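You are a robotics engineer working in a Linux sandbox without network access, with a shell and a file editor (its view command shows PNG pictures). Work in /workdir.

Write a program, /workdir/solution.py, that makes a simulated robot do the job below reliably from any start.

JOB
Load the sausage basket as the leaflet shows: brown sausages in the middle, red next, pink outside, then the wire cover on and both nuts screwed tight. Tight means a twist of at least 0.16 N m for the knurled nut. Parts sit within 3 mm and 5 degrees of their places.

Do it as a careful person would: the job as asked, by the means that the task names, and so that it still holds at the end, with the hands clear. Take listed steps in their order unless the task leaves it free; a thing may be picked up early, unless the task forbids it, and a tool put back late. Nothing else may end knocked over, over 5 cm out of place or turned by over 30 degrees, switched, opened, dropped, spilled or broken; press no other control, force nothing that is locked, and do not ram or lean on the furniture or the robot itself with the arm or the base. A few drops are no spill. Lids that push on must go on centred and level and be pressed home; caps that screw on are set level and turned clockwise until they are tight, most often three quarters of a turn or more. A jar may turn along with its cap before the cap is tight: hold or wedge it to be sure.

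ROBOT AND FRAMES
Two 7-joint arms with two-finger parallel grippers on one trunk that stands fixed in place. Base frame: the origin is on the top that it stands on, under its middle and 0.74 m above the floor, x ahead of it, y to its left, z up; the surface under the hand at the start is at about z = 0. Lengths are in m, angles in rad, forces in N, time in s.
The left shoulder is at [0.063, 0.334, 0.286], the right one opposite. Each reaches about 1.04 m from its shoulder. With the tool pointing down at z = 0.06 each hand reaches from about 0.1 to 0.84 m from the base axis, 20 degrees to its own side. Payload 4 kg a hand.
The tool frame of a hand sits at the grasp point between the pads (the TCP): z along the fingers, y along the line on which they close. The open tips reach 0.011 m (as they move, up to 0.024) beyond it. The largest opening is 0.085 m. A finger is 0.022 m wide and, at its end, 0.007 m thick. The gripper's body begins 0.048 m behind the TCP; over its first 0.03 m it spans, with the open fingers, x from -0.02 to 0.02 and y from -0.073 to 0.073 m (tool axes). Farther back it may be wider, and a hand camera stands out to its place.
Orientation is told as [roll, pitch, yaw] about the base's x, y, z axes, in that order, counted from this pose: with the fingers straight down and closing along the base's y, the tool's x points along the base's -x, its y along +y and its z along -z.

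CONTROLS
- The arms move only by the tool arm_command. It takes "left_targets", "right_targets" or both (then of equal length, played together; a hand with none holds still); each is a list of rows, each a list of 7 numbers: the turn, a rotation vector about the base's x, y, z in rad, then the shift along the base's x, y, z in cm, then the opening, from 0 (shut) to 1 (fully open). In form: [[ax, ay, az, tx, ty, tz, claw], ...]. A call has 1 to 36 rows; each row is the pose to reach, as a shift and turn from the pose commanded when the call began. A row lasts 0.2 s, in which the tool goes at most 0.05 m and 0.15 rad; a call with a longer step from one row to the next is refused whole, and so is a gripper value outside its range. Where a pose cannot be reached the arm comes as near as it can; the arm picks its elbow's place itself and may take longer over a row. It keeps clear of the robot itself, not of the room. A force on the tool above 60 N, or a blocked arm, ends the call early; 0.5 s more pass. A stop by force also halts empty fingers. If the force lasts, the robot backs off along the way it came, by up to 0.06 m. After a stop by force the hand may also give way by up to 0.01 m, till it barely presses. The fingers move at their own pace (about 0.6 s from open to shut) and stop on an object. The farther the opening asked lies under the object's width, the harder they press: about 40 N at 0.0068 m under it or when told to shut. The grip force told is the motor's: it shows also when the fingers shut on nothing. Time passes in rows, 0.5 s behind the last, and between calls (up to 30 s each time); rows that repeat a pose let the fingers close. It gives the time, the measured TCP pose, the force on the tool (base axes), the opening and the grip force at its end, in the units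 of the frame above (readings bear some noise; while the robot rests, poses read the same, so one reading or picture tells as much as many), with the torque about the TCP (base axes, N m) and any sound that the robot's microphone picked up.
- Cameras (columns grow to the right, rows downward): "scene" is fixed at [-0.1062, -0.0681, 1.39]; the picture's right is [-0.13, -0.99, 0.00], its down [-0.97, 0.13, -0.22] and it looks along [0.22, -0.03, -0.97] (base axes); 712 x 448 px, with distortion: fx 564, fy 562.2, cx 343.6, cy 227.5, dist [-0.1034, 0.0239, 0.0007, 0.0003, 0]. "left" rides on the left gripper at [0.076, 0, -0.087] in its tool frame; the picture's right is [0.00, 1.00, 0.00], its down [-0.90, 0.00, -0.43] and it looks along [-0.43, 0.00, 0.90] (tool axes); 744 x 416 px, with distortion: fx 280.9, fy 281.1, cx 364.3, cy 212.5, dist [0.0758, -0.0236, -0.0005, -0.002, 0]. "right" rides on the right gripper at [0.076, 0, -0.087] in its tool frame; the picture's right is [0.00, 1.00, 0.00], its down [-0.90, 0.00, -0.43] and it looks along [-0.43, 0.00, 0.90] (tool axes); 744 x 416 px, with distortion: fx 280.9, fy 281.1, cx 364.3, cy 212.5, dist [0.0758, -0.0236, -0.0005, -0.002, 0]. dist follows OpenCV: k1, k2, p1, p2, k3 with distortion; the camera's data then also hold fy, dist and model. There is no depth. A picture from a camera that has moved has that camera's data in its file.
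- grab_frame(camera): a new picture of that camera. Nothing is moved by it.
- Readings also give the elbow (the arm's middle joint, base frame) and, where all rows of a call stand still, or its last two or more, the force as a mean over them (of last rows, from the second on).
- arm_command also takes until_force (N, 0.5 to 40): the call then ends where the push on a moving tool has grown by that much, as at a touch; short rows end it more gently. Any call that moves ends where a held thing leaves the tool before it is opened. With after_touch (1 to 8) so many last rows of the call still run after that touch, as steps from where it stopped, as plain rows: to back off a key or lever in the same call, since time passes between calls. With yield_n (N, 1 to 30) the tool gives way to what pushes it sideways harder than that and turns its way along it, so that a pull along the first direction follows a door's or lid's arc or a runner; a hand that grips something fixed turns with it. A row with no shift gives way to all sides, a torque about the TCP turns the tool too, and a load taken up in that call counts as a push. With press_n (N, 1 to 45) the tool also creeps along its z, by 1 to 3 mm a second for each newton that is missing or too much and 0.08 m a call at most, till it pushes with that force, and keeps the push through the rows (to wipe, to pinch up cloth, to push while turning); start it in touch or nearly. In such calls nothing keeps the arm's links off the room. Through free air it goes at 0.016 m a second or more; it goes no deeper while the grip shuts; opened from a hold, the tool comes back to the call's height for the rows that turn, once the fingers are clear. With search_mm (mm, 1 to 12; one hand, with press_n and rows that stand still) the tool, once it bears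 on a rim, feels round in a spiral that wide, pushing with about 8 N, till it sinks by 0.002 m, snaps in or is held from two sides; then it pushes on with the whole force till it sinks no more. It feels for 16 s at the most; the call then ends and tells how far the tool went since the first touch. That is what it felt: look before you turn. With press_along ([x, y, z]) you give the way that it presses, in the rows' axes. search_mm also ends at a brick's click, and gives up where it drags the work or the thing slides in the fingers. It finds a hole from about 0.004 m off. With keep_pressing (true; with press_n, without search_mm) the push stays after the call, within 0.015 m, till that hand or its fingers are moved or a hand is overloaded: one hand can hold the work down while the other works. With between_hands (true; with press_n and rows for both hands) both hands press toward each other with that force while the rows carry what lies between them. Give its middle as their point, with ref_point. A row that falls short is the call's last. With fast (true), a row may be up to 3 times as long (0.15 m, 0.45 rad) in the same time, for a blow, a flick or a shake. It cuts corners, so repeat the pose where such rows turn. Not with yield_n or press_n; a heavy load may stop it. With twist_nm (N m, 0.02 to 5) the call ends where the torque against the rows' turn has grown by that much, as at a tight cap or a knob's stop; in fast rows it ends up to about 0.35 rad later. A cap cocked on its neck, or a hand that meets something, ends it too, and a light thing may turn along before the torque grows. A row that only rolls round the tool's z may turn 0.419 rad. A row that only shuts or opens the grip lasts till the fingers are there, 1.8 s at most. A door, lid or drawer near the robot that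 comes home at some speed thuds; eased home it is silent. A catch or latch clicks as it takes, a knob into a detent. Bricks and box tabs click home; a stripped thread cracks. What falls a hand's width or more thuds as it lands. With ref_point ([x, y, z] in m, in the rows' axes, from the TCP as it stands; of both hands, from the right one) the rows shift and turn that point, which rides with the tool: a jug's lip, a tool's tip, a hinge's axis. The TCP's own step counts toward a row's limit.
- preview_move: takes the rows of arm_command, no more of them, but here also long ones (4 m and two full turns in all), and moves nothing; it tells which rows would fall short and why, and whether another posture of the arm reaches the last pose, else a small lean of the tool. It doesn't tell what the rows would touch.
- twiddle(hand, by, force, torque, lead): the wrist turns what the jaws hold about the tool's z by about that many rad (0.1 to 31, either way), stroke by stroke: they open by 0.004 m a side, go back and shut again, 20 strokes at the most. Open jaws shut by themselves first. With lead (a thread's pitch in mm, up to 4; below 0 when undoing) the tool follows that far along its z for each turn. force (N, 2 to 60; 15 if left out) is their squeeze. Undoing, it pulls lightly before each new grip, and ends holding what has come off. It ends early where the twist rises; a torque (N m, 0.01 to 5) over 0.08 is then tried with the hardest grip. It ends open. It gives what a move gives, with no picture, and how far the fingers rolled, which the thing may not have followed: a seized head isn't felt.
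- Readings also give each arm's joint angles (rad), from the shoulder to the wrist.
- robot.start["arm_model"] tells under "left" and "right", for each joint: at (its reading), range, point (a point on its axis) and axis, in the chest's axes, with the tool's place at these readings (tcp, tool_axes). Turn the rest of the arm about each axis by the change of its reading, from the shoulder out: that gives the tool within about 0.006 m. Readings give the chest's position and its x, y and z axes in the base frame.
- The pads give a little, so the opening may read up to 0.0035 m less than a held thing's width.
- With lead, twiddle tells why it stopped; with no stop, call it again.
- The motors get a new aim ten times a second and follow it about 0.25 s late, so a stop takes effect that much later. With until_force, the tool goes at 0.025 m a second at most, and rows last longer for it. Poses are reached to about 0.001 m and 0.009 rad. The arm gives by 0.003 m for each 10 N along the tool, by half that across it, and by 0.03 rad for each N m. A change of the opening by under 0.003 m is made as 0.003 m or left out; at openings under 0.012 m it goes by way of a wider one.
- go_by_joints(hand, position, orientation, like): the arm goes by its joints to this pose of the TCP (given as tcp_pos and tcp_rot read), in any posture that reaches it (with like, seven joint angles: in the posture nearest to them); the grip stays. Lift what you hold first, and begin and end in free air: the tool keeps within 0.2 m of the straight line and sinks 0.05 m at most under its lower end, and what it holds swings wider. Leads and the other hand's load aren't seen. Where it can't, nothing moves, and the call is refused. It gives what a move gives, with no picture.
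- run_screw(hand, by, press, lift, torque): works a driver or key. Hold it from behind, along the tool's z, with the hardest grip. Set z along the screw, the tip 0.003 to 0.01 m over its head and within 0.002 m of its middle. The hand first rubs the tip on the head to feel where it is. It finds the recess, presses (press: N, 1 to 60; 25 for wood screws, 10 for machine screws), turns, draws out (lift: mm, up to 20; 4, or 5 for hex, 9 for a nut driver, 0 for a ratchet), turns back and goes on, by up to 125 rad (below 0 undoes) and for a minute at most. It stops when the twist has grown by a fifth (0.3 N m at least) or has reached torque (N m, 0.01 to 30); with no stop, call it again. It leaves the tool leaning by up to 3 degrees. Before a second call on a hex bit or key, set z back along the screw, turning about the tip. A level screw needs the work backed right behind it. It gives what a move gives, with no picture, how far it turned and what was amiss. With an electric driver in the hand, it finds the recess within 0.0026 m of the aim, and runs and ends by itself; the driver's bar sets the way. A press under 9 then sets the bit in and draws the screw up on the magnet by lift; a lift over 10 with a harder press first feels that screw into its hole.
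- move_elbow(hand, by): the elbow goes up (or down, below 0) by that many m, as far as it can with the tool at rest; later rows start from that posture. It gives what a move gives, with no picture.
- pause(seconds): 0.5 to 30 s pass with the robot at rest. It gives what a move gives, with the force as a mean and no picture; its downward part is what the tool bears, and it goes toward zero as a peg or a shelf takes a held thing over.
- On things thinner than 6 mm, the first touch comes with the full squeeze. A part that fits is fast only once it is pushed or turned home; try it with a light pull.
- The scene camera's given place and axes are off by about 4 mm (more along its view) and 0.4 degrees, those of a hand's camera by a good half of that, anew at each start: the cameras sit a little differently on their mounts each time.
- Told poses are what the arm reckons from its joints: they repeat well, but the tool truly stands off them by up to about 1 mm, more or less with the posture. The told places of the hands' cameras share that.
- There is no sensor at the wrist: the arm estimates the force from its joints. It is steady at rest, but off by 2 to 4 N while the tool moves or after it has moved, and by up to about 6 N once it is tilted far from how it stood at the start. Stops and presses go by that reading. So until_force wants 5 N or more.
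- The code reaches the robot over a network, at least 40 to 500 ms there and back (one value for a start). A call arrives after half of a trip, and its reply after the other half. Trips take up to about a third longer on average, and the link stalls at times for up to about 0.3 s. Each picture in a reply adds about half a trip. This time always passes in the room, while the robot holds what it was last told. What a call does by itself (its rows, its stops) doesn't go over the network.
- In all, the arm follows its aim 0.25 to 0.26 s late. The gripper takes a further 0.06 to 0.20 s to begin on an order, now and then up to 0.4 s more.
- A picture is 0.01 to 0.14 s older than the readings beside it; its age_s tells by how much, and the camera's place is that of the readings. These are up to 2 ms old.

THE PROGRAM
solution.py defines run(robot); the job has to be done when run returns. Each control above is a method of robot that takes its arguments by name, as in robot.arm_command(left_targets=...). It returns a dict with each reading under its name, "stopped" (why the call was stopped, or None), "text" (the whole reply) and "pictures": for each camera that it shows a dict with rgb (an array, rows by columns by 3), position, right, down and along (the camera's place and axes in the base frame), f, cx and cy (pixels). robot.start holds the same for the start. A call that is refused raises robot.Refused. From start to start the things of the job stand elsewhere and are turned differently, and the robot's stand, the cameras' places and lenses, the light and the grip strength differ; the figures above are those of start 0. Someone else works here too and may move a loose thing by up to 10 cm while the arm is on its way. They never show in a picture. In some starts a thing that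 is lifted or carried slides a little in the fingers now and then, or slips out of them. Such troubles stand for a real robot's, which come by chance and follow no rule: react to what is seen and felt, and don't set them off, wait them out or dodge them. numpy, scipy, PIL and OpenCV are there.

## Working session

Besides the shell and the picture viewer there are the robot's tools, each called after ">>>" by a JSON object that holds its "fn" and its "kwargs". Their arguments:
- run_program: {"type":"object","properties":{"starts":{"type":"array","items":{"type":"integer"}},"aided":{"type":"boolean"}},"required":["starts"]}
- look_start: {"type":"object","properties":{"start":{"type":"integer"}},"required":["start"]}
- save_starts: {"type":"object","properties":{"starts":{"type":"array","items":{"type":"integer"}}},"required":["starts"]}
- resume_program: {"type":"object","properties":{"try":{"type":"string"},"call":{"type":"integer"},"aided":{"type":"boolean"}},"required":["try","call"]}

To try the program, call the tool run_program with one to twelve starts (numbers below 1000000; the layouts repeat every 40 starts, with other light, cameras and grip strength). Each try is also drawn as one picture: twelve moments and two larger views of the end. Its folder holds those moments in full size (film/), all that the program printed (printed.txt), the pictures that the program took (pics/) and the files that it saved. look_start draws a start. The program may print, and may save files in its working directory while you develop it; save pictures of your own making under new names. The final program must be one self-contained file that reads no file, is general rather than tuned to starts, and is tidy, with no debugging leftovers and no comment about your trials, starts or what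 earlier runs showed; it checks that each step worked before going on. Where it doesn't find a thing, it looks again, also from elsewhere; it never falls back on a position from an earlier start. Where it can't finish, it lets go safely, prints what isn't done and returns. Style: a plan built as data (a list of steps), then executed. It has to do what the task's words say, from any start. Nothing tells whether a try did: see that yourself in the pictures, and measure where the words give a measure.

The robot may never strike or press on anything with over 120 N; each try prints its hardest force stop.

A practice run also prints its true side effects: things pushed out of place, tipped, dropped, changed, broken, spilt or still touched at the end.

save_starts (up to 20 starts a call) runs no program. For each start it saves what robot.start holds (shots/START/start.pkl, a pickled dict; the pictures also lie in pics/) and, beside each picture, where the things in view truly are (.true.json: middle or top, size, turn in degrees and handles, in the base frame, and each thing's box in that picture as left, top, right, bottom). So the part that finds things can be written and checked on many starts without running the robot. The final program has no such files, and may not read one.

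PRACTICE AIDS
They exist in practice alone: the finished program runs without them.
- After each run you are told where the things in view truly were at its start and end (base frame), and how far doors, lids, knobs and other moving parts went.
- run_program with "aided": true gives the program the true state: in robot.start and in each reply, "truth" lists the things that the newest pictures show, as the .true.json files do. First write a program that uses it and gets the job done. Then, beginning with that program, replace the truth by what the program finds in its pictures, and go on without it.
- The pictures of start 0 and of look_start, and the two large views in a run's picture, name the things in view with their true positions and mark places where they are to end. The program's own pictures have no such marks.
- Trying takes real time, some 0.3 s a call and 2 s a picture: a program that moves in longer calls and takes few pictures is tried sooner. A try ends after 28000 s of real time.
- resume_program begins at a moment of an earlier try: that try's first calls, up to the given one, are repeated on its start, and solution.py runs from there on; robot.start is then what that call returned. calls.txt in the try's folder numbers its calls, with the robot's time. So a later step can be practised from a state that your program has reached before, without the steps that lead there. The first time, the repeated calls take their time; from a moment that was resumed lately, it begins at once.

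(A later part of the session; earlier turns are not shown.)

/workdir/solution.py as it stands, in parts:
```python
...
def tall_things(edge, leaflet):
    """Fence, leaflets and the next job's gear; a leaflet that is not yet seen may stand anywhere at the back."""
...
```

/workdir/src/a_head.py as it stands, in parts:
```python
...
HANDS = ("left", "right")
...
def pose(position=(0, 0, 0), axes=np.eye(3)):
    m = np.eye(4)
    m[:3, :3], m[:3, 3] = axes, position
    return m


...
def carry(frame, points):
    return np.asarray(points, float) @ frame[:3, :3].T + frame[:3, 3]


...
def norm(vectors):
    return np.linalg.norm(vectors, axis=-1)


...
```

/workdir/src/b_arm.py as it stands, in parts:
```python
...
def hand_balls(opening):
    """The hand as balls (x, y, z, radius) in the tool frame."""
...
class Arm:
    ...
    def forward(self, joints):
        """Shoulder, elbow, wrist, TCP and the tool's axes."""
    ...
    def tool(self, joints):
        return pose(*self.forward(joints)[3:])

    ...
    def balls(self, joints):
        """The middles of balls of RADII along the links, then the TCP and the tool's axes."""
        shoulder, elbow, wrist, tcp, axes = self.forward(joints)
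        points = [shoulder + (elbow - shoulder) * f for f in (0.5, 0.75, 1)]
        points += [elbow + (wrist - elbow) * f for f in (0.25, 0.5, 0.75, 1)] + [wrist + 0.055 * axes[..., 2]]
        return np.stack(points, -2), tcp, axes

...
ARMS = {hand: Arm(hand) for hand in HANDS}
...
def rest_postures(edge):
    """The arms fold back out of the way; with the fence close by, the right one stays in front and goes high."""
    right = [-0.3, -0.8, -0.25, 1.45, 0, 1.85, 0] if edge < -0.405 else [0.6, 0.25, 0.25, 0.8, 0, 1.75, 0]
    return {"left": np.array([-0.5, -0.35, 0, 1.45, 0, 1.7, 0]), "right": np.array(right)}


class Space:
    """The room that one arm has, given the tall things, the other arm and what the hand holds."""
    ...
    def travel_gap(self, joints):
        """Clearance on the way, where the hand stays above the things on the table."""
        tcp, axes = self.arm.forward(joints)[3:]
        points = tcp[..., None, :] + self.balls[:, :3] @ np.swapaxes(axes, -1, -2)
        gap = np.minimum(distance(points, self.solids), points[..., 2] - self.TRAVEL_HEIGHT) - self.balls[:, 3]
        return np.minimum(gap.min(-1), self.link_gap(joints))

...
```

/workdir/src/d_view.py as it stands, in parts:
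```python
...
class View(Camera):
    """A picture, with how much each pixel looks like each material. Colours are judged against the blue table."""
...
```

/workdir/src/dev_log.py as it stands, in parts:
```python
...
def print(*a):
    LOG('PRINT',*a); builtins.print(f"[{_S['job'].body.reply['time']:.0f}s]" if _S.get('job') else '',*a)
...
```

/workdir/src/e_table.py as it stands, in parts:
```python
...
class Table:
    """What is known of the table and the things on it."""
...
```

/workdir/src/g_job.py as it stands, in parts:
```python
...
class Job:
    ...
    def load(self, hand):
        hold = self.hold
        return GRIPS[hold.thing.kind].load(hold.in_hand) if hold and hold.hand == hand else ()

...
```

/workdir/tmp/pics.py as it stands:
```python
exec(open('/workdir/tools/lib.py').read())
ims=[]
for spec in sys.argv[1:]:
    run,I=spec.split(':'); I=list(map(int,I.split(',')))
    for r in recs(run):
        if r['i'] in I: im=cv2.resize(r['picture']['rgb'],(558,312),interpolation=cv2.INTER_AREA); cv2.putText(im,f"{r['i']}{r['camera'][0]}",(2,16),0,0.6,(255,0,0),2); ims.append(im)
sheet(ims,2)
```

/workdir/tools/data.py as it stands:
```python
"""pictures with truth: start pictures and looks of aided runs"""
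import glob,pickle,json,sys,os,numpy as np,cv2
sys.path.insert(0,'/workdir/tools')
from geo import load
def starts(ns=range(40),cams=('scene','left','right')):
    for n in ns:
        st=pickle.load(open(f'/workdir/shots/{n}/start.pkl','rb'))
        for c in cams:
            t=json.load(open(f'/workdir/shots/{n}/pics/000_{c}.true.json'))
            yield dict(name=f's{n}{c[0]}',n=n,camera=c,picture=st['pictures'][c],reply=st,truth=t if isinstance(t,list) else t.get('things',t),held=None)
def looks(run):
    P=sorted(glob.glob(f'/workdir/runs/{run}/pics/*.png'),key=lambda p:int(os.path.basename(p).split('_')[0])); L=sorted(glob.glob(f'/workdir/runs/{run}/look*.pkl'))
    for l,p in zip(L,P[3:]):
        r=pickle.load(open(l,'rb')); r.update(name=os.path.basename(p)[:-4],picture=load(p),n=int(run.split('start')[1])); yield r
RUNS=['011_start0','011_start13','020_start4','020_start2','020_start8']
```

>>> {"fn": "run_program", "kwargs": {"starts": [43,45,46,47,50,51,52,54,55,56], "aided": true}}

```text
start 43: the program ran to its end; ended at 852 s after 374 calls; force stops 0; side effects: none; picture: runs/035_start43/film.png
truly, at the start (base frame, m): sausage basket middle [0.27, -0.066, 0.026], turned -90.0 degrees; pork sausage middle [0.379, 0.172, 0.02], turned -38.0 degrees; chorizo sausage middle [0.089, 0.173, 0.012], turned 64.0 degrees; beef sausage middle [0.224, 0.156, 0.02], turned -162.0 degrees; beef sausage middle [0.309, -0.329, 0.02], turned -3.0 degrees; chorizo sausage middle [0.53, -0.353, 0.012], turned -77.0 degrees; pork sausage middle [0.19, -0.314, 0.02], turned -13.0 degrees; wire cover middle [0.422, -0.066, 0.022], turned -90.0 degrees; knurled nut middle [0.17, 0.014, 0.008], turned 37.0 degrees; knurled nut middle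 [0.48, -0.296, 0.008], turned -140.0 degrees; leaflet middle [0.587, -0.046, 0.133], turned -90.0 degrees; meat board middle [0.25, -0.322, 0.004], turned -98.0 degrees; meat board middle [0.302, 0.161, 0.004], turned -91.0 degrees
truly, at the end (base frame, m): sausage basket middle [0.269, -0.064, 0.026], turned -90.0 degrees; pork sausage middle [0.269, 0.03, 0.026], turned -91.0 degrees; chorizo sausage middle [0.27, -0.008, 0.026], turned 90.0 degrees; beef sausage middle [0.269, -0.045, 0.026], turned -90.0 degrees; beef sausage middle [0.269, -0.083, 0.026], turned -90.0 degrees; chorizo sausage middle [0.269, -0.122, 0.026], turned -90.0 degrees; pork sausage middle [0.268, -0.159, 0.026], turned -91.0 degrees; wire cover middle [0.268, -0.064, 0.061], turned -90.0 degrees; knurled nut middle [0.268, -0.191, 0.051], turned 48.0 degrees; knurled nut middle [0.27, 0.063, 0.051], turned -104.0 degrees
[324s] the cover is not where it was
[852s] looks 57 cpu 70

start 45: the program ran to its end; ended at 958 s after 373 calls; force stops 0; side effects: none; picture: runs/035_start45/film.png
truly, at the start (base frame, m): sausage basket middle [0.265, -0.067, 0.026], turned -96.0 degrees; pork sausage middle [0.44, 0.208, 0.012], turned -56.0 degrees; chorizo sausage middle [0.073, 0.219, 0.017], turned 63.0 degrees; beef sausage middle [0.182, 0.159, 0.02], turned 1.0 degrees; beef sausage middle [0.398, -0.322, 0.02], turned -176.0 degrees; chorizo sausage middle [0.301, -0.297, 0.02], turned 7.0 degrees; pork sausage middle [0.064, -0.181, 0.012], turned 98.0 degrees; wire cover middle [0.421, -0.082, 0.022], turned -90.0 degrees; knurled nut middle [0.352, 0.135, 0.008], turned 141.0 degrees; knurled nut middle [0.448, -0.26, 0.008], turned -28.0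 degrees; leaflet middle [0.604, -0.08, 0.133], turned -89.0 degrees; meat board middle [0.308, -0.318, 0.004], turned -94.0 degrees; courgette slice middle [0.406, 0.328, 0.022], turned -130.0 degrees; corn wheel middle [0.33, 0.328, 0.023], turned 110.0 degrees; meat board middle [0.182, 0.159, 0.004], turned -89.0 degrees; onion slice middle [0.254, 0.328, 0.02], turned -10.0 degrees
truly, at the end (base frame, m): sausage basket middle [0.265, -0.067, 0.026], turned -96.0 degrees; pork sausage middle [0.275, 0.027, 0.026], turned -96.0 degrees; chorizo sausage middle [0.27, -0.01, 0.026], turned 84.0 degrees; beef sausage middle [0.267, -0.048, 0.026], turned 84.0 degrees; beef sausage middle [0.264, -0.086, 0.026], turned 84.0 degrees; chorizo sausage middle [0.259, -0.124, 0.026], turned 85.0 degrees; pork sausage middle [0.255, -0.161, 0.026], turned 85.0 degrees; wire cover middle [0.265, -0.067, 0.061], turned -95.0 degrees; knurled nut middle [0.277, 0.059, 0.051], turned 105.0 degrees; knurled nut middle [0.252, -0.193, 0.051], turned -118.0 degrees
[958s] looks 57 cpu 57

start 46: the program ran to its end; ended at 837 s after 360 calls; force stops 0; side effects: none; picture: runs/035_start46/film.png
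truly, at the start (base frame, m): sausage basket middle [0.266, -0.058, 0.026], turned -95.0 degrees; pork sausage middle [0.304, 0.201, 0.02], turned -8.0 degrees; chorizo sausage middle [0.159, 0.236, 0.02], turned -42.0 degrees; beef sausage middle [0.244, 0.204, 0.02], turned -3.0 degrees; beef sausage middle [0.348, -0.314, 0.02], turned 8.0 degrees; chorizo sausage middle [0.288, -0.316, 0.02], turned 3.0 degrees; pork sausage middle [0.098, -0.178, 0.012], turned -44.0 degrees; wire cover middle [0.43, -0.072, 0.022], turned -86.0 degrees; knurled nut middle [0.41, 0.157, 0.008], turned 0.0 degrees; knurled nut middle [0.437, -0.368, 0.008], turned -122.0 degrees; meat board middle [0.288, -0.316, 0.004], turned -87.0 degrees; courgette slice middle [0.406, 0.328, 0.022], turned -130.0 degrees; corn wheel middle [0.33, 0.328, 0.023], turned 110.0 degrees; leaflet middle [0.614, -0.044, 0.133], turned -91.0 degrees; meat board middle [0.244, 0.204, 0.004], turned -93.0 degrees; corn wheel middle [0.406, 0.403, 0.023], turned -170.0 degrees
truly, at the end (base frame, m): sausage basket middle [0.265, -0.058, 0.026], turned -95.0 degrees; pork sausage middle [0.273, 0.037, 0.026], turned -95.0 degrees; chorizo sausage middle [0.27, -0.001, 0.026], turned -95.0 degrees; beef sausage middle [0.266, -0.039, 0.026], turned 85.0 degrees; beef sausage middle [0.263, -0.077, 0.026], turned 85.0 degrees; chorizo sausage middle [0.258, -0.114, 0.026], turned 85.0 degrees; pork sausage middle [0.257, -0.152, 0.026], turned -95.0 degrees; wire cover middle [0.264, -0.058, 0.061], turned -95.0 degrees; knurled nut middle [0.277, 0.069, 0.051], turned -7.0 degrees; knurled nut middle [0.253, -0.184, 0.051], turned 135.0 degrees
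[837s] looks 53 cpu 57

start 47: the program ran to its end; ended at 882 s after 369 calls; force stops 0; side effects: none; picture: runs/035_start47/film.png
truly, at the start (base frame, m): sausage basket middle [0.234, -0.08, 0.026], turned -91.0 degrees; pork sausage middle [0.387, 0.162, 0.02], turned -81.0 degrees; chorizo sausage middle [0.373, 0.26, 0.012], turned 99.0 degrees; beef sausage middle [0.266, 0.143, 0.02], turned 140.0 degrees; beef sausage middle [0.278, -0.325, 0.02], turned -2.0 degrees; chorizo sausage middle [0.429, -0.386, 0.012], turned -95.0 degrees; pork sausage middle [0.158, -0.311, 0.02], turned -12.0 degrees; wire cover middle [0.412, -0.069, 0.022], turned -89.0 degrees; knurled nut middle [0.142, 0.182, 0.008], turned -138.0 degrees; knurled nut middle [0.383, -0.248, 0.008], turned -4.0 degrees; leaflet middle [0.606, 0.041, 0.133], turned -91.0 degrees; meat board middle [0.305, 0.161, 0.004], turned -88.0 degrees; courgette slice middle [0.406, 0.328, 0.022], turned -130.0 degrees; corn wheel middle [0.33, 0.328, 0.023], turned 110.0 degrees; onion slice middle [0.254, 0.328, 0.02], turned -10.0 degrees; corn wheel middle [0.406, 0.403, 0.023], turned -170.0 degrees
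truly, at the end (base frame, m): sausage basket middle [0.234, -0.08, 0.026], turned -91.0 degrees; pork sausage middle [0.237, 0.014, 0.026], turned -91.0 degrees; chorizo sausage middle [0.236, -0.023, 0.026], turned -91.0 degrees; beef sausage middle [0.235, -0.061, 0.026], turned -91.0 degrees; beef sausage middle [0.235, -0.099, 0.026], turned -91.0 degrees; chorizo sausage middle [0.231, -0.138, 0.026], turned -91.0 degrees; pork sausage middle [0.232, -0.175, 0.026], turned -91.0 degrees; wire cover middle [0.233, -0.081, 0.061], turned -91.0 degrees; knurled nut middle [0.231, -0.207, 0.051], turned -70.0 degrees; knurled nut middle [0.237, 0.047, 0.051], turned -58.0 degrees
[225s] the red is not where it was
[882s] looks 58 cpu 81

start 50: the program ran to its end; ended at 319 s after 129 calls; force stops 0; side effects: none; picture: runs/035_start50/film.png
truly, at the start (base frame, m): sausage basket middle [0.257, -0.082, 0.026], turned -94.0 degrees; pork sausage middle [0.334, 0.205, 0.02], turned -6.0 degrees; chorizo sausage middle [0.26, 0.222, 0.02], turned 154.0 degrees; beef sausage middle [0.082, -0.126, 0.012], turned -28.0 degrees; beef sausage middle [0.401, -0.332, 0.012], turned -18.0 degrees; chorizo sausage middle [0.451, -0.321, 0.012], turned -157.0 degrees; pork sausage middle [0.193, -0.302, 0.02], turned 72.0 degrees; wire cover middle [0.442, -0.059, 0.022], turned -88.0 degrees; knurled nut middle [0.436, 0.141, 0.008], turned -97.0 degrees; knurled nut middle [0.46, -0.226, 0.008], turned -89.0 degrees; leaflet middle [0.613, -0.09, 0.133], turned -89.0 degrees; meat board middle [0.282, 0.188, 0.004], turned -90.0 degrees; courgette slice middle [0.406, 0.328, 0.022], turned -130.0 degrees; corn wheel middle [0.33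, 0.328, 0.023], turned 110.0 degrees; meat board middle [0.273, -0.324, 0.004], turned -94.0 degrees; onion slice middle [0.254, 0.328, 0.02], turned -10.0 degrees
truly, at the end (base frame, m): sausage basket middle [0.257, -0.082, 0.026], turned -94.0 degrees; pork sausage middle [0.334, 0.205, 0.02], turned -6.0 degrees; chorizo sausage middle [0.26, -0.025, 0.026], turned 86.0 degrees; beef sausage middle [0.256, -0.101, 0.026], turned -94.0 degrees; beef sausage middle [0.259, -0.064, 0.026], turned -94.0 degrees; chorizo sausage middle [0.252, -0.138, 0.026], turned -95.0 degrees; pork sausage middle [0.193, -0.302, 0.02], turned 72.0 degrees; wire cover middle [0.442, -0.059, 0.022], turned -88.0 degrees; knurled nut middle [0.436, 0.141, 0.008], turned -97.0 degrees; knurled nut middle [0.46, -0.226, 0.008], turned -89.0 degrees
[257s] no clear way for the arm
[257s] no clear way for the arm
[257s] no clear way for the arm
[269s] go_by_joints was refused: it found no way there; nothing moved
[274s] the arm came to another posture
[284s] no clear way for the arm
[284s] no clear way for the arm
[284s] no clear way for the arm
[284s] no clear way for the arm
[284s] go_by_joints was refused: it found no way there; nothing moved
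[301s] stopped (right hand): the arm was blocked; the commanded pose is now the measured one
[304s] stopped (right hand): the arm was blocked (hand on something outside); the commanded pose is now the measured one
[308s] stopped (right hand): the arm was blocked; the commanded pose is now the measured one
[319s] Not done: pink sausages outside
[319s] Not done: wire cover on the studs
[319s] Not done: nuts started on the studs
[319s] Not done: nuts screwed tight
[319s] looks 25 cpu 68

start 51: the program ran to its end; ended at 990 s after 376 calls; force stops 0; side effects: none; picture: runs/035_start51/film.png
truly, at the start (base frame, m): sausage basket middle [0.257, -0.173, 0.026], turned -91.0 degrees; pork sausage middle [0.441, 0.09, 0.012], turned -152.0 degrees; chorizo sausage middle [0.105, 0.161, 0.012], turned -163.0 degrees; beef sausage middle [0.285, 0.068, 0.02], turned 0.0 degrees; beef sausage middle [0.309, -0.407, 0.02], turned 2.0 degrees; chorizo sausage middle [0.249, -0.404, 0.02], turned -3.0 degrees; pork sausage middle [0.13, -0.201, 0.012], turned -6.0 degrees; wire cover middle [0.401, -0.166, 0.022], turned -92.0 degrees; knurled nut middle [0.547, 0.075, 0.008], turned 42.0 degrees; knurled nut middle [0.382, -0.472, 0.008], turned -19.0 degrees; leaflet middle [0.579, -0.191, 0.133], turned -90.0 degrees; courgette slice middle [0.406, 0.228, 0.022], turned -130.0 degrees; meat board middle [0.285, 0.068, 0.004], turned -90.0 degrees; meat board middle [0.249, -0.404, 0.004], turned -93.0 degrees; corn wheel middle [0.33, 0.228, 0.023], turned 110.0 degrees; corn wheel middle [0.406, 0.303, 0.023], turned -170.0 degrees
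truly, at the end (base frame, m): sausage basket middle [0.257, -0.174, 0.026], turned -92.0 degrees; pork sausage middle [0.259, -0.079, 0.026], turned -92.0 degrees; chorizo sausage middle [0.259, -0.116, 0.026], turned -92.0 degrees; beef sausage middle [0.257, -0.193, 0.026], turned 89.0 degrees; beef sausage middle [0.259, -0.155, 0.026], turned -92.0 degrees; chorizo sausage middle [0.256, -0.23, 0.026], turned -92.0 degrees; pork sausage middle [0.255, -0.269, 0.026], turned -91.0 degrees; wire cover middle [0.257, -0.174, 0.061], turned -92.0 degrees; knurled nut middle [0.261, -0.047, 0.051], turned 22.0 degrees; knurled nut middle [0.254, -0.301, 0.051], turned -102.0 degrees
[276s] the pink is not where it was
[990s] looks 60 cpu 61

start 52: the program ran to its end; ended at 934 s after 394 calls; force stops 0; side effects: none; picture: runs/035_start52/film.png
truly, at the start (base frame, m): sausage basket middle [0.271, -0.061, 0.026], turned -86.0 degrees; pork sausage middle [0.448, 0.203, 0.017], turned -84.0 degrees; chorizo sausage middle [0.267, 0.195, 0.02], turned -6.0 degrees; beef sausage middle [0.326, 0.183, 0.02], turned -11.0 degrees; beef sausage middle [0.341, -0.333, 0.02], turned 2.0 degrees; chorizo sausage middle [0.48, -0.357, 0.012], turned -95.0 degrees; pork sausage middle [0.07, -0.129, 0.012], turned -20.0 degrees; wire cover middle [0.417, -0.096, 0.022], turned -91.0 degrees; knurled nut middle [0.112, 0.174, 0.008], turned -129.0 degrees; knurled nut middle [0.436, -0.284, 0.008], turned 95.0 degrees; leaflet middle [0.614, -0.07, 0.133], turned -90.0 degrees; meat board middle [0.326, 0.183, 0.004], turned -101.0 degrees; courgette slice middle [0.406, 0.328, 0.022], turned -130.0 degrees; meat board middle [0.281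, -0.33, 0.004], turned -93.0 degrees; corn wheel middle [0.33, 0.328, 0.023], turned 110.0 degrees; onion slice middle [0.254, 0.328, 0.02], turned -10.0 degrees
truly, at the end (base frame, m): sausage basket middle [0.27, -0.061, 0.026], turned -86.0 degrees; pork sausage middle [0.264, 0.033, 0.026], turned -86.0 degrees; chorizo sausage middle [0.264, -0.004, 0.026], turned -86.0 degrees; beef sausage middle [0.27, -0.042, 0.026], turned 94.0 degrees; beef sausage middle [0.272, -0.081, 0.026], turned -86.0 degrees; chorizo sausage middle [0.273, -0.117, 0.026], turned 94.0 degrees; pork sausage middle [0.275, -0.156, 0.026], turned 94.0 degrees; wire cover middle [0.269, -0.061, 0.061], turned -86.0 degrees; knurled nut middle [0.262, 0.066, 0.051], turned -153.0 degrees; knurled nut middle [0.278, -0.188, 0.051], turned 17.0 degrees
[934s] looks 61 cpu 73

start 54: the program ran to its end; ended at 968 s after 386 calls; force stops 0; side effects: none; picture: runs/035_start54/film.png
truly, at the start (base frame, m): sausage basket middle [0.253, -0.064, 0.026], turned -91.0 degrees; pork sausage middle [0.322, 0.213, 0.02], turned 176.0 degrees; chorizo sausage middle [0.194, 0.184, 0.02], turned 143.0 degrees; beef sausage middle [0.278, 0.163, 0.02], turned 1.0 degrees; beef sausage middle [0.391, -0.299, 0.018], turned -84.0 degrees; chorizo sausage middle [0.268, -0.338, 0.02], turned -2.0 degrees; pork sausage middle [0.089, -0.149, 0.012], turned 152.0 degrees; wire cover middle [0.393, -0.067, 0.022], turned -89.0 degrees; knurled nut middle [0.439, 0.208, 0.008], turned 106.0 degrees; knurled nut middle [0.58, -0.29, 0.008], turned 2.0 degrees; leaflet middle [0.603, -0.015, 0.133], turned -90.0 degrees; meat board middle [0.293, -0.326, 0.004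], turned -84.0 degrees; meat board middle [0.278, 0.163, 0.004], turned -89.0 degrees; courgette slice middle [0.406, 0.328, 0.022], turned -130.0 degrees; corn wheel middle [0.33, 0.328, 0.023], turned 110.0 degrees; onion slice middle [0.254, 0.328, 0.02], turned -10.0 degrees
truly, at the end (base frame, m): sausage basket middle [0.253, -0.064, 0.026], turned -91.0 degrees; pork sausage middle [0.251, -0.159, 0.026], turned -92.0 degrees; chorizo sausage middle [0.255, -0.007, 0.026], turned -92.0 degrees; beef sausage middle [0.254, -0.045, 0.026], turned -92.0 degrees; beef sausage middle [0.254, -0.084, 0.026], turned 88.0 degrees; chorizo sausage middle [0.253, -0.121, 0.026], turned -92.0 degrees; pork sausage middle [0.256, 0.031, 0.026], turned 88.0 degrees; wire cover middle [0.253, -0.065, 0.061], turned -92.0 degrees; knurled nut middle [0.256, 0.063, 0.051], turned 80.0 degrees; knurled nut middle [0.25, -0.191, 0.051], turned -172.0 degrees
[66s] stopped in row 4 (right hand): the held thing left the tool; the commanded pose is now the measured one
[67s] the brown is not in the fingers
[205s] stopped (right hand): the held thing left the tool; the commanded pose is now the measured one
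[206s] the red is not in the fingers
[968s] looks 63 cpu 63

start 55: the program ran to its end; ended at 1170 s after 479 calls; force stops 0; side effects: none; picture: runs/035_start55/film.png
truly, at the start (base frame, m): sausage basket middle [0.235, -0.367, 0.026], turned -84.0 degrees; pork sausage middle [0.294, -0.091, 0.02], turned -5.0 degrees; chorizo sausage middle [0.143, -0.087, 0.02], turned 95.0 degrees; beef sausage middle [0.234, -0.091, 0.02], turned 0.0 degrees; beef sausage middle [0.253, -0.61, 0.02], turned 17.0 degrees; chorizo sausage middle [0.515, -0.671, 0.012], turned 12.0 degrees; wire cover middle [0.42, -0.344, 0.022], turned -96.0 degrees; knurled nut middle [0.446, -0.111, 0.008], turned -2.0 degrees; knurled nut middle [0.381, -0.597, 0.008], turned -56.0 degrees; courgette slice middle [0.406, 0.028, 0.022], turned -130.0 degrees; corn wheel middle [0.33, 0.028, 0.023], turned 110.0 degrees; corn wheel middle [0.406, 0.103, 0.023], turned -170.0 degrees; onion slice middle [0.254, 0.028, 0.02], turned -10.0 degrees; onion slice middle [0.33, 0.103, 0.02], turned 70.0 degrees; vegetable board middle [0.33, 0.103, 0.004], turned -90.0 degrees; meat board middle [0.234, -0.091, 0.004], turned -90.0 degrees
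truly, at the end (base frame, m): sausage basket middle [0.236, -0.365, 0.026], turned -84.0 degrees; pork sausage middle [0.228, -0.271, 0.026], turned 96.0 degrees; chorizo sausage middle [0.232, -0.308, 0.026], turned 96.0 degrees; beef sausage middle [0.24, -0.384, 0.026], turned -84.0 degrees; beef sausage middle [0.235, -0.347, 0.026], turned 96.0 degrees; chorizo sausage middle [0.242, -0.422, 0.026], turned -84.0 degrees; pork sausage middle [0.247, -0.46, 0.026], turned -84.0 degrees; wire cover middle [0.237, -0.366, 0.061], turned -84.0 degrees; knurled nut middle [0.224, -0.239, 0.051], turned -54.0 degrees; knurled nut middle [0.249, -0.491, 0.051], turned -131.0 degrees
[118s] stopped (right hand): the held thing left the tool; the commanded pose is now the measured one
[119s] the brown is not in the fingers
[138s] the brown is not where it was
[179s] something is in the fingers' way at the brown
[198s] roll brown [ 320. -427.   12.]
[260s] something is in the fingers' way at the brown
[268s] roll brown [ 331. -425.   12.]
[1170s] looks 75 cpu 80

start 56: the program ran to its end; ended at 868 s after 364 calls; force stops 0; side effects: none; picture: runs/035_start56/film.png
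truly, at the start (base frame, m): sausage basket middle [0.236, -0.063, 0.026], turned -82.0 degrees; pork sausage middle [0.297, 0.171, 0.02], turned -16.0 degrees; chorizo sausage middle [0.168, 0.249, 0.02], turned 162.0 degrees; beef sausage middle [0.238, 0.183, 0.02], turned -11.0 degrees; beef sausage middle [0.395, -0.305, 0.02], turned 160.0 degrees; chorizo sausage middle [0.311, -0.323, 0.02], turned 7.0 degrees; pork sausage middle [0.256, -0.301, 0.02], turned 5.0 degrees; wire cover middle [0.413, -0.089, 0.022], turned -89.0 degrees; knurled nut middle [0.398, 0.133, 0.008], turned -102.0 degrees; knurled nut middle [0.551, -0.344, 0.008], turned -64.0 degrees; leaflet middle [0.597, -0.07, 0.133], turned -85.0 degrees; courgette slice middle [0.406, 0.328, 0.022], turned -130.0 degrees; meat board middle [0.311, -0.323, 0.004], turned -83.0 degrees; corn wheel middle [0.33, 0.328, 0.023], turned 110.0 degrees; corn wheel middle [0.406, 0.403, 0.023], turned -170.0 degrees; meat board middle [0.238, 0.183, 0.004], turned -101.0 degrees
truly, at the end (base frame, m): sausage basket middle [0.236, -0.062, 0.026], turned -82.0 degrees; pork sausage middle [0.224, 0.032, 0.026], turned 98.0 degrees; chorizo sausage middle [0.228, -0.006, 0.026], turned -82.0 degrees; beef sausage middle [0.234, -0.043, 0.026], turned 98.0 degrees; beef sausage middle [0.239, -0.082, 0.026], turned 98.0 degrees; chorizo sausage middle [0.245, -0.119, 0.026], turned -82.0 degrees; pork sausage middle [0.249, -0.156, 0.026], turned -82.0 degrees; wire cover middle [0.235, -0.062, 0.061], turned -82.0 degrees; knurled nut middle [0.219, 0.064, 0.051], turned -119.0 degrees; knurled nut middle [0.253, -0.188, 0.051], turned -161.0 degrees
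[868s] looks 55 cpu 61
```

```bash
cd /workdir; python tools/endstate.py runs/035*; tail -32 runs/035_start50/log.txt | cut -c1-140; cat tmp/calls.py; python tmp/calls.py 035_start50 108 130
```

```text
runs/035_start43 OK  9 max 1.3 mm 1 deg
runs/035_start45 OK  9 max 0.9 mm 1 deg
runs/035_start46 OK  9 max 1.8 mm 0 deg
runs/035_start47 OK  9 max 1.9 mm 0 deg
runs/035_start50 BAD 9 max 215.9 mm 88 deg pork-[196.2  59.3  -6. ] pork+[128.5 -50.4  -6. ] wire-[ 34.3 183.3 -39. ] knur-[106.5 165.1 -43.5] knur+[  4.3 211.4 -43.5]
runs/035_start51 OK  9 max 1.5 mm 1 deg
runs/035_start52 OK  9 max 2.4 mm 0 deg chor-[ 0.3 -2.4  0. ]
runs/035_start54 OK  9 max 1.8 mm 1 deg
runs/035_start55 OK  9 max 2.1 mm 0 deg beef+[0.3 2.1 0. ]
runs/035_start56 OK  9 max 1.5 mm 0 deg
  held a 0.75 s 0.96 [ 0.4 -0.2 -0.2] 0.0
  look20 l t214 z0.14 miss['pink'] re*(0.9,1.0,0.1,0.5°) ba(0.5,2.2,-0.8,-0.4°)
  held a 0.78 s 0.96 [ 0.1  0.  -0.3] 0.0
  look21 l t218 z0.07 miss['pink'] re*(-0.0,1.2,0.2,0.4°) ba(-0.1,2.0,-0.4,-0.4°)
  lower short 1.6
withdraw []
  look22 l t232 z0.23 miss['pink'] ba(0.0,1.6,-1.0,-0.3°)
inspect re[-56.8   0.9  25.7]P br[18.1 -0.2 26.5]P br[-19.4  -0.4  27.5]P re[56.9  1.5 26.5]P
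  look23 l t244 z0.30 miss['pink']
  look24 l t249 z0.30 miss['pink']
PRINT no clear way for the arm
PRINT no clear way for the arm
PRINT no clear way for the arm
PRINT go_by_joints was refused: it found no way there; nothing moved
PRINT the arm came to another posture
  look25 r t284 z0.32 miss['pink']
PRINT no clear way for the arm
PRINT no clear way for the arm
PRINT no clear way for the arm
PRINT no clear way for the arm
PRINT go_by_joints was refused: it found no way there; nothing moved
   stop go_by_joints stopped (right hand): the arm was blocked; the commanded pose is now t
PRINT stopped (right hand): the arm was blocked; the commanded pose is now the measured one
   stop go_by_joints stopped (right hand): the arm was blocked (hand on something outside);
PRINT stopped (right hand): the arm was blocked (hand on something outside); the commanded pose is now the measured one
   stop go_by_joints stopped (right hand): the arm was blocked; the commanded pose is now t
PRINT stopped (right hand): the arm was blocked; the commanded pose is now the measured one
PRINT Not done: pink sausages outside
PRINT Not done: wire cover on the studs
PRINT Not done: nuts started on the studs
PRINT Not done: nuts screwed tight
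PRINT looks 25 cpu 68
import pickle,sys,numpy as np
np.set_printoptions(precision=4,suppress=True,linewidth=220)
R=pickle.load(open(f'/workdir/runs/{sys.argv[1]}/rec.pkl','rb')); a,b=int(sys.argv[2]),int(sys.argv[3]); n=0
for i,(name,k,rep) in enumerate(R[1:],1):
    if name=='grab_frame': n+=1
    if not a<=n<b: continue
    if isinstance(rep,str): print(i,name,'REFUSED',rep[:150]); continue
    if name=='grab_frame': print(i,'look',n); continue
    h=k.get('hand') or ('left' if 'left_targets' in k else 'right' if 'right_targets' in k else h)
    rows=k.get(h+'_targets'); s=f"{len(rows)}x{np.array(rows[-1])}" if rows else ''
    print(i,name[:7],h[0],s,{x:y for x,y in k.items() if x in('until_force','twist_nm')} or '',f"t{rep['time']:.1f}",np.array(rep[h+'_tcp_pos']),'F',np.array(rep[h+'_ft_force']).round(0),'o',rep[h+'_opening'],'STOP '+rep['stopped'][-60:] if rep['stopped'] else '')
```

View /workdir/runs/035_start50/film.png

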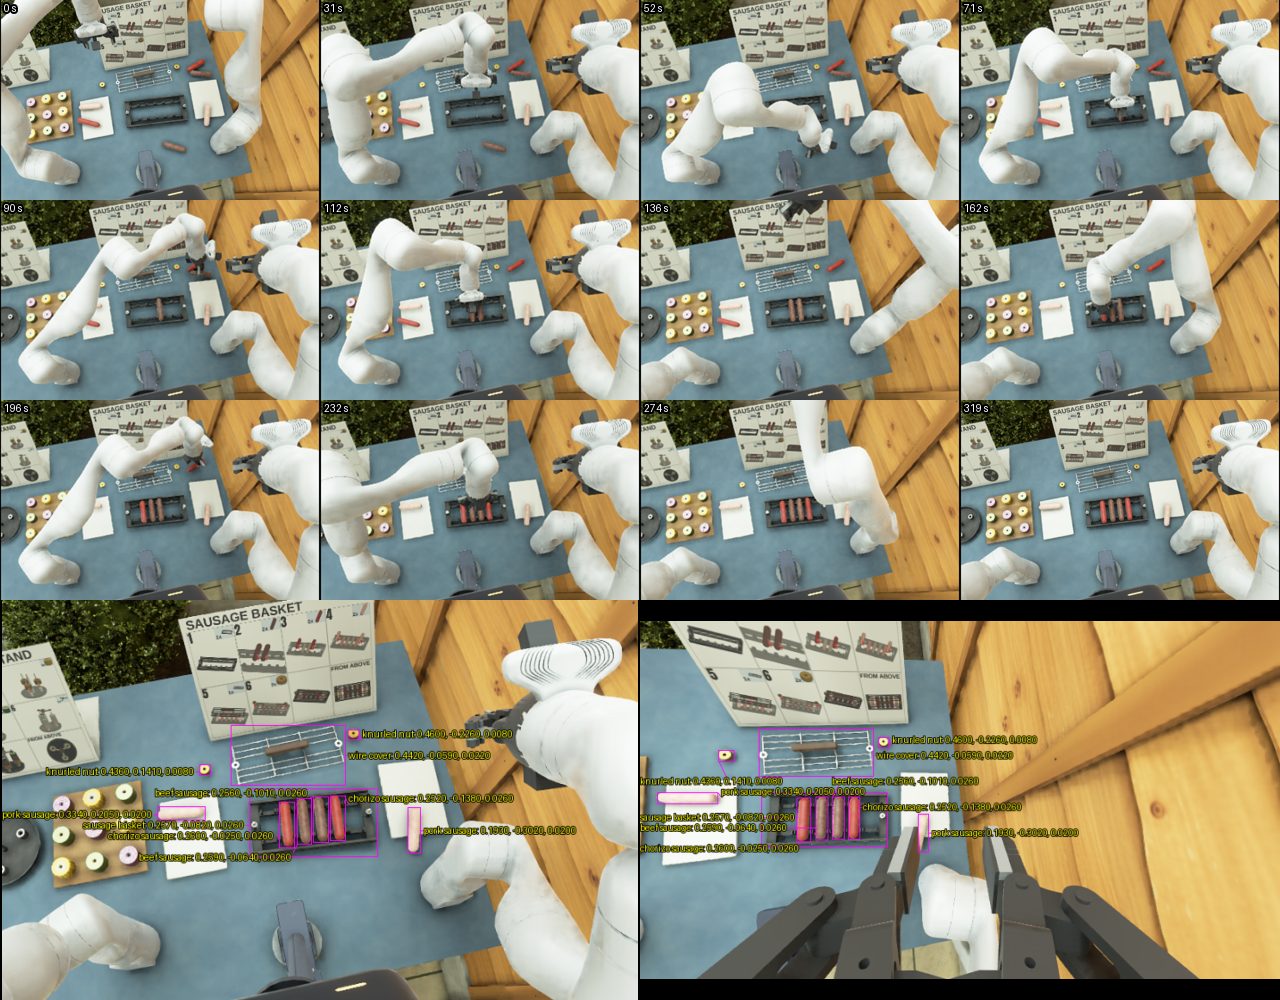

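```bash
cd /workdir; python - <<'EOF'
exec(open('/workdir/tools/lib.py').read())
R=pickle.load(open('/workdir/runs/035_start50/rec.pkl','rb')); st=R[0][2]
T=Table(View(st['pictures']['scene'])); print('edge',T.edge,rest_postures(T.edge)); n=0
for i,(name,k,rep) in enumerate(R[1:],1):
    if name=='grab_frame': n+=1; 
    if n<22: continue
    if name=='grab_frame': print('look',n); continue
    if name!='go_by_joints': print(name); continue
    h=k['hand']
    if isinstance(rep,str): print(i,h[0],np.array(k['like']),'REFUSED'); continue
    print(i,h[0],np.array(k['like']),'got',np.array(rep[h+'_joint angles']) if abs(np.array(rep[h+'_joint angles'])-k['like']).max()>0.05 else '',np.array(rep[h+'_tcp_pos']),round(rep['time']),(rep['stopped'] or '')[20:70],np.array(rep[h+'_ft_force']) if rep['stopped'] else '')
EOF
grep -n 'force stop' runs/035_start50/*.txt | head; ls runs/035_start50 runs/035_start50/film
```

```text
edge -0.4250000000000165 {'left': array([-0.5 , -0.35,  0.  ,  1.45,  0.  ,  1.7 ,  0.  ]), 'right': array([-0.3 , -0.8 , -0.25,  1.45,  0.  ,  1.85,  0.  ])}
look 22
106 l [ 0.74 -0.01 -0.06  1.91 -0.05  1.22  0.01] got [ 0.79 -0.01 -0.01  1.91 -0.04  1.22  0.01] [0.26 0.1  0.29] 239  
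107 l [ 0.26 -0.37 -0.1   2.16 -0.11  1.33  1.23] got  [0.2  0.24 0.3 ] 244  
look 23
109 l [ 0.13  0.01  0.    1.87 -0.09  1.25  1.52] got  [0.36 0.26 0.3 ] 249  
look 24
111 l [-0.5  -0.35  0.    1.45  0.    1.7   0.  ] got  [0.27 0.44 0.53] 257  
112 r [-0.9  -0.56 -0.92  1.26  0.1   1.83 -0.46] got  [ 0.28 -0.24  0.57] 266  
113 r [-1.52 -0.32 -1.59  1.07  0.19  1.8  -0.91] got [-1.52 -0.34 -1.54  1.06  0.14  1.8  -0.88] [ 0.4  -0.26  0.56] 269  
114 r [-1.7  -1.04 -0.94  1.01  0.2   1.71 -1.24] REFUSED
115 r [-1.83 -0.67 -1.06  0.8   0.41  1.78 -0.82] got [-1.76 -0.49 -1.56  0.8   0.88  1.92 -1.03] [ 0.32 -0.37  0.77] 274  
116 r [-1.89 -0.82 -1.11  1.2   0.79  1.9  -0.54] got  [ 0.21 -0.36  0.71] 277  
117 r [-2.03 -1.15 -0.66  1.6   0.71  1.88 -0.04] got  [ 0.07 -0.27  0.62] 280  
118 r [-2.37 -0.68  0.08  1.76  0.57  1.56  0.6 ] got [-2.43 -0.68  0.08  1.76  0.54  1.54  0.64] [-0.16 -0.28  0.52] 282  
119 r [-2.65 -0.4   0.27  2.11  0.25  1.55  0.81] got [-2.55 -0.41  0.33  2.11  0.26  1.57  0.75] [-0.07 -0.28  0.32] 284  
look 25
121 r [-2.49 -0.82 -0.04  1.38  0.62  1.6   0.93] REFUSED
122 r [-2.47 -1.02  0.24  1.49 -0.11  1.07  0.54] got [-2.17 -0.39  0.09  2.02  0.2   1.71  1.06] [-0.05 -0.36  0.36] 301 : the arm was blocked; the commanded pose is now t [-0.3 -0.7  1.9]
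123 r [-1.87 -1.25  0.23  1.6   0.21  1.57  0.85] got [-2.16 -0.4   0.07  2.02  0.21  1.71  1.05] [-0.05 -0.36  0.36] 304 : the arm was blocked (hand on something outside); [-0.3 -0.7  0.6]
124 r [-2.43 -1.23 -0.42  1.24  0.99  1.31  1.29] got [-2.13 -0.41  0.07  2.01  0.2   1.71  1.05] [-0.04 -0.37  0.36] 308 : the arm was blocked; the commanded pose is now t [-0.9 -1.1  0.7]
125 r [-1.51 -0.91  0.05  1.88 -0.3   1.86  0.81] got [-1.44 -0.91  0.03  1.89 -0.28  1.84  0.74] [ 0.14 -0.34  0.44] 311  
126 r [-1.2  -0.67 -0.24  1.54 -0.36  1.93  0.47] got [-1.14 -0.66 -0.24  1.54 -0.34  1.91  0.41] [ 0.22 -0.32  0.52] 313  
127 r [-0.75 -0.74 -0.24  1.5  -0.18  1.89  0.23] got  [ 0.18 -0.29  0.54] 315  
128 r [-0.3  -0.8  -0.25  1.45  0.    1.85  0.  ] got  [ 0.14 -0.29  0.57] 318  
129 l [-0.5  -0.35  0.    1.45  0.    1.7   0.  ] got  [0.27 0.44 0.53] 319  
runs/035_start50:
calls.txt
film
film.png
log.txt
pics
printed.txt
rec.pkl
solution.py

runs/035_start50/film:
00_0s.png
01_31s.png
02_52s.png
03_71s.png
04_90s.png
05_112s.png
06_136s.png
07_162s.png
08_196s.png
09_232s.png
10_274s.png
11_319s.png
```

```bash
cd /workdir; python - <<'EOF'
exec(open('/workdir/tools/lib.py').read())
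A=ARMS['right']
for q in ([-2.55,-0.41,0.33,2.11,0.26,1.57,0.75],[-2.17,-0.39,0.09,2.02,0.2,1.71,1.06],[-2.47,-1.02,0.24,1.49,-0.11,1.07,0.54],[-1.87,-1.25,0.23,1.6,0.21,1.57,0.85],[-2.13,-0.41,0.07,2.01,0.2,1.71,1.05]):
    q=np.array(q); s,e,w,t,ax=A.forward(q); T=pose(t,ax); B=hand_balls(0.034); P=carry(T,B[:,:3])
    sp=Space('right',tall_things(-0.425,None),rest_postures(-0.425)['left'],0.034)
    print(e,w,t,'x',ax[:,0],'z',ax[:,2],'min y hand',(P[:,1]-B[:,3]).min().round(3),'gap',sp.travel_gap(q).round(3))
EOF
python tmp/pics.py 035_start50:22,23,24,25
```

```text
[ 0.2  -0.24  0.67] [-0.1  -0.33  0.63] [-0.07 -0.28  0.32] x [-0.47 -0.86 -0.19] z [ 0.1   0.17 -0.98] min y hand -0.396 gap 0.049
[ 0.15 -0.2   0.68] [-0.05 -0.44  0.66] [-0.05 -0.36  0.36] x [ 0.36 -0.9  -0.24] z [-0.    0.26 -0.97] min y hand -0.49 gap -0.06
[ 0.34 -0.11  0.51] [ 0.19 -0.14  0.78] [-0.06 -0.32  0.79] x [ 0.2  -0.2   0.96] z [-0.8  -0.59  0.04] min y hand -0.352 gap 0.093
[0.18 0.05 0.42] [ 0.08 -0.03  0.71] [-0.06 -0.28  0.59] x [ 0.42 -0.57  0.71] z [-0.45 -0.81 -0.38] min y hand -0.305 gap 0.087
[ 0.15 -0.19  0.67] [-0.03 -0.44  0.66] [-0.05 -0.37  0.36] x [ 0.4  -0.89 -0.23] z [-0.04  0.24 -0.97] min y hand -0.495 gap -0.061
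```

View /workdir/tmp/g.png

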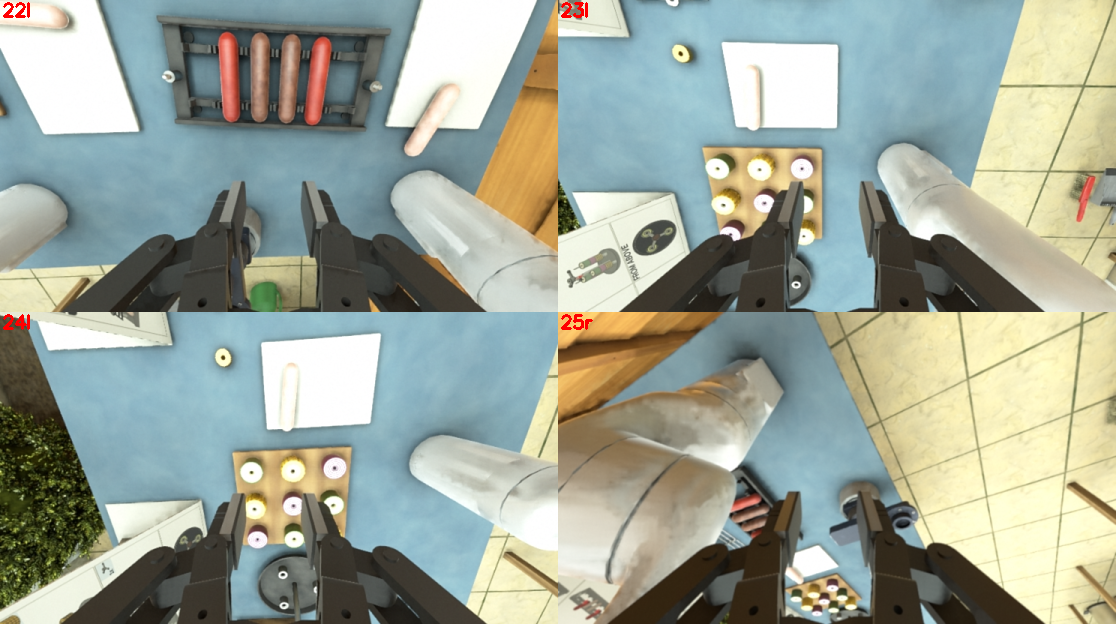

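```bash
cd /workdir; cat > tmp/gbj.py <<'EOF'
exec(open('/workdir/tools/lib.py').read())
import glob
rows=[]
for f in sorted(glob.glob('/workdir/runs/0[23][0-9]_*/rec.pkl')):
    if int(f.split('/')[3][:3])<27: continue
    R=pickle.load(open(f,'rb')); prev=R[0][2]
    for name,k,rep in R[1:]:
        if name=='go_by_joints':
            h=k['hand']; a=np.array(prev[h+'_joint angles']); b=np.array(k['like'])
            got=b*np.nan if isinstance(rep,str) else np.array(rep[h+'_joint angles']); 
            st='R' if isinstance(rep,str) else 'H' if rep['stopped'] and 'left the tool' in rep['stopped'] else 'S' if rep['stopped'] else ''
            rows.append((f.split('/')[3],h,a,b,got,st,0 if isinstance(rep,str) else rep['time']-prev['time']))
        if name!='grab_frame' and not isinstance(rep,str): prev=rep
        elif name=='grab_frame': prev=dict(prev,time=rep.get('time',prev['time']))
pickle.dump(rows,open('/workdir/tmp/gbj.pkl','wb'))
EOF
python tmp/gbj.py; python - <<'EOF'
exec(open('/workdir/tools/lib.py').read())
rows=pickle.load(open('/workdir/tmp/gbj.pkl','rb')); print(len(rows))
for h in HANDS:
    B=np.array([r[3] for r in rows if r[1]==h and 'start50' not in r[0]]); print(h,len(B)); print(np.percentile(B,[0,1,50,99,100],axis=0))
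for run,h,a,b,g,st,dt in rows:
    dev=0 if st=='R' else norm(ARMS[h].balls(g)[0]-ARMS[h].balls(b)[0]).max()
    if st in('R','S') or dev>0.02 and st!='H': print(run,h[0],a,b,st,round(dev,3),round(ARMS[h].tool(b)[2,2],2))
EOF
```

```text
2328
left 932
[[-0.5  -0.35 -1.    0.41 -1.73  0.51 -2.71]
 [-0.5  -0.35 -0.54  0.5  -1.24  0.57 -2.59]
 [ 0.93  0.5   0.    1.45 -0.08  1.31  0.72]
 [ 1.66  1.11  0.56  2.05  0.63  1.72  2.62]
 [ 1.86  1.26  0.77  2.21  2.31  1.9   2.76]]
right 1348
[[-2.93 -0.8  -1.4   0.7  -1.93  0.51 -2.95]
 [-1.91 -0.8  -0.99  0.81 -0.93  0.63 -2.82]
 [-0.14  0.26 -0.04  1.89  0.    1.17 -0.17]
 [ 1.47  0.91  0.87  2.36  0.99  1.85  2.74]
 [ 2.28  1.21  1.35  2.43  1.67  1.9   2.95]]
031_start25 r [-0.7   0.5  -0.5   1.97  0.2   1.36  1.64] [-0.3   0.47  0.29  1.82  0.17  1.3  -1.82] R 0 -0.87
035_start45 r [-0.22 -0.7  -0.52  1.92 -0.28  1.59  1.18] [-0.12 -0.6  -0.79  2.39 -0.55  1.33  2.35]  0.024 -0.99
035_start50 r [-1.52 -0.34 -1.54  1.06  0.14  1.8  -0.88] [-1.7  -1.04 -0.94  1.01  0.2   1.71 -1.24] R 0 -0.11
035_start50 r [-1.52 -0.34 -1.54  1.06  0.14  1.8  -0.88] [-1.83 -0.67 -1.06  0.8   0.41  1.78 -0.82]  0.081 -0.26
035_start50 r [-2.55 -0.41  0.33  2.11  0.26  1.57  0.75] [-2.49 -0.82 -0.04  1.38  0.62  1.6   0.93] R 0 -0.44
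035_start50 r [-2.55 -0.41  0.33  2.11  0.26  1.57  0.75] [-2.47 -1.02  0.24  1.49 -0.11  1.07  0.54] S 0.405 0.04
035_start50 r [-2.17 -0.39  0.09  2.02  0.2   1.71  1.06] [-1.87 -1.25  0.23  1.6   0.21  1.57  0.85] S 0.435 -0.38
035_start50 r [-2.16 -0.4   0.07  2.02  0.21  1.71  1.05] [-2.43 -1.23 -0.42  1.24  0.99  1.31  1.29] S 0.559 0.52
035_start50 r [-2.13 -0.41  0.07  2.01  0.2   1.71  1.05] [-1.51 -0.91  0.05  1.88 -0.3   1.86  0.81]  0.023 -0.91
```

```bash
cd /workdir; python - <<'EOF'
exec(open('/workdir/tools/lib.py').read())
rows=pickle.load(open('/workdir/tmp/gbj.pkl','rb'))
from collections import Counter
print(np.percentile([ARMS[r[1]].tool(r[3])[2,2] for r in rows if 'start50' not in r[0]],[50,90,99,99.7,100]))
for run,h,a,b,g,st,dt in rows:
    if 'start50' not in run and (abs(b[0])>1.9 or ARMS[h].tool(b)[2,2]>-0.6): print(run,h[0],b,ARMS[h].tool(b)[:3,3],round(ARMS[h].tool(b)[2,2],2))
EOF
```

```text
[-0.96 -0.82 -0.7  -0.56 -0.33]
027_start23 r [-2.7  -0.35 -0.79  2.43 -0.05  1.03  0.23] [ 0.01 -0.44  0.2 ] -0.98
027_start23 r [-2.77  0.45 -0.74  2.26  0.09  0.9   0.15] [-0.   -0.51  0.13] -0.91
027_start23 r [-2.31  0.09 -0.16  2.32  0.33  1.32  0.25] [-0.07 -0.35  0.22] -0.8
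027_start4 r [ 1.95 -0.22 -0.09  2.28  0.09  1.21  0.62] [ 0.02 -0.19  0.24] -0.99
027_start4 r [-2.04  0.44 -1.09  2.26  0.78  0.71 -1.29] [ 0.16 -0.64  0.14] -0.99
027_start4 r [-2.24  0.48 -0.94  2.1   0.53  0.82 -0.49] [ 0.07 -0.66  0.14] -1.0
027_start4 l [ 0.78  0.37  0.24  1.66 -1.25  0.94  1.39] [ 0.41 -0.18  0.37] -0.55
027_start4 r [-2.3   0.71 -0.41  2.13  0.11  1.15  2.82] [ 0.02 -0.47  0.11] -0.7
027_start4 r [-1.51  0.54 -0.24  2.19  0.33  1.42  0.95] [ 0.   -0.44  0.19] -0.56
027_start4 r [-2.15  0.31 -1.4   2.26  0.41  0.87  0.95] [ 0.2  -0.54  0.18] -1.0
028_start13 r [-0.11  0.66 -0.08  2.29 -0.41  1.39  0.6 ] [ 0.12 -0.21  0.21] -0.33
028_start2 r [ 2.04  0.21  1.19  2.   -0.24  1.1  -0.51] [ 0.21 -0.05  0.23] -1.0
028_start29 r [-2.26  0.27  0.    1.94 -0.23  1.17  2.5 ] [-0.08 -0.6   0.21] -0.95
028_start29 r [-2.03 -0.01 -0.01  2.2  -0.19  1.19  2.57] [ 0.03 -0.52  0.23] -0.96
028_start29 r [-2.93  0.01 -0.02  2.26 -0.09  1.17  2.93] [-0.08 -0.39  0.21] -0.95
028_start29 r [-2.06 -0.39  0.    2.12 -0.09  1.48 -0.85] [ 0.02 -0.46  0.32] -0.99
028_start36 r [-2.19  0.44 -1.19  2.27  0.6   0.79  2.03] [ 0.14 -0.59  0.14] -1.0
028_start37 r [ 0.63  0.69  0.34  1.94  0.08  1.56 -0.74] [ 0.23 -0.31  0.19] -0.49
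029_start13 l [ 0.21  0.3  -0.38  1.7   1.34  1.05 -1.11] [0.64 0.28 0.42] -0.47
029_start13 l [ 0.54  0.63 -0.57  1.83  2.    0.73 -1.67] [ 0.56 -0.13  0.26] -0.52
029_start13 l [ 0.57  0.63 -0.55  1.75  1.84  0.72 -1.72] [ 0.57 -0.13  0.26] -0.55
029_start13 l [ 0.21  0.31 -0.37  1.65  1.23  1.05 -1.15] [0.64 0.28 0.41] -0.54
030_start1 r [ 1.32  1.2   0.13  0.93  0.41  1.82 -2.57] [0.33 0.05 0.09] -0.57
030_start1 l [-0.21  0.91 -0.48  1.93 -0.77  0.82  2.5 ] [0.38 0.05 0.09] -0.58
030_start25 r [-0.99  1.09 -0.3   1.28 -0.26  1.61  2.6 ] [ 0.41 -0.52  0.09] -0.57
031_start31 r [ 2.13  0.23  1.35  2.02 -0.27  1.11 -0.42] [ 0.22 -0.07  0.24] -1.0
031_start36 r [-2.19  0.44 -1.19  2.27  0.59  0.79  2.03] [ 0.14 -0.59  0.14] -1.0
033_start36 r [ 2.28  0.4   1.15  1.76 -0.18  1.61 -2.65] [ 0.1  -0.07  0.28] -0.91
034_start29 r [-1.92 -0.15 -0.1   2.4  -0.43  0.98  1.96] [ 0.12 -0.52  0.21] -0.94
```

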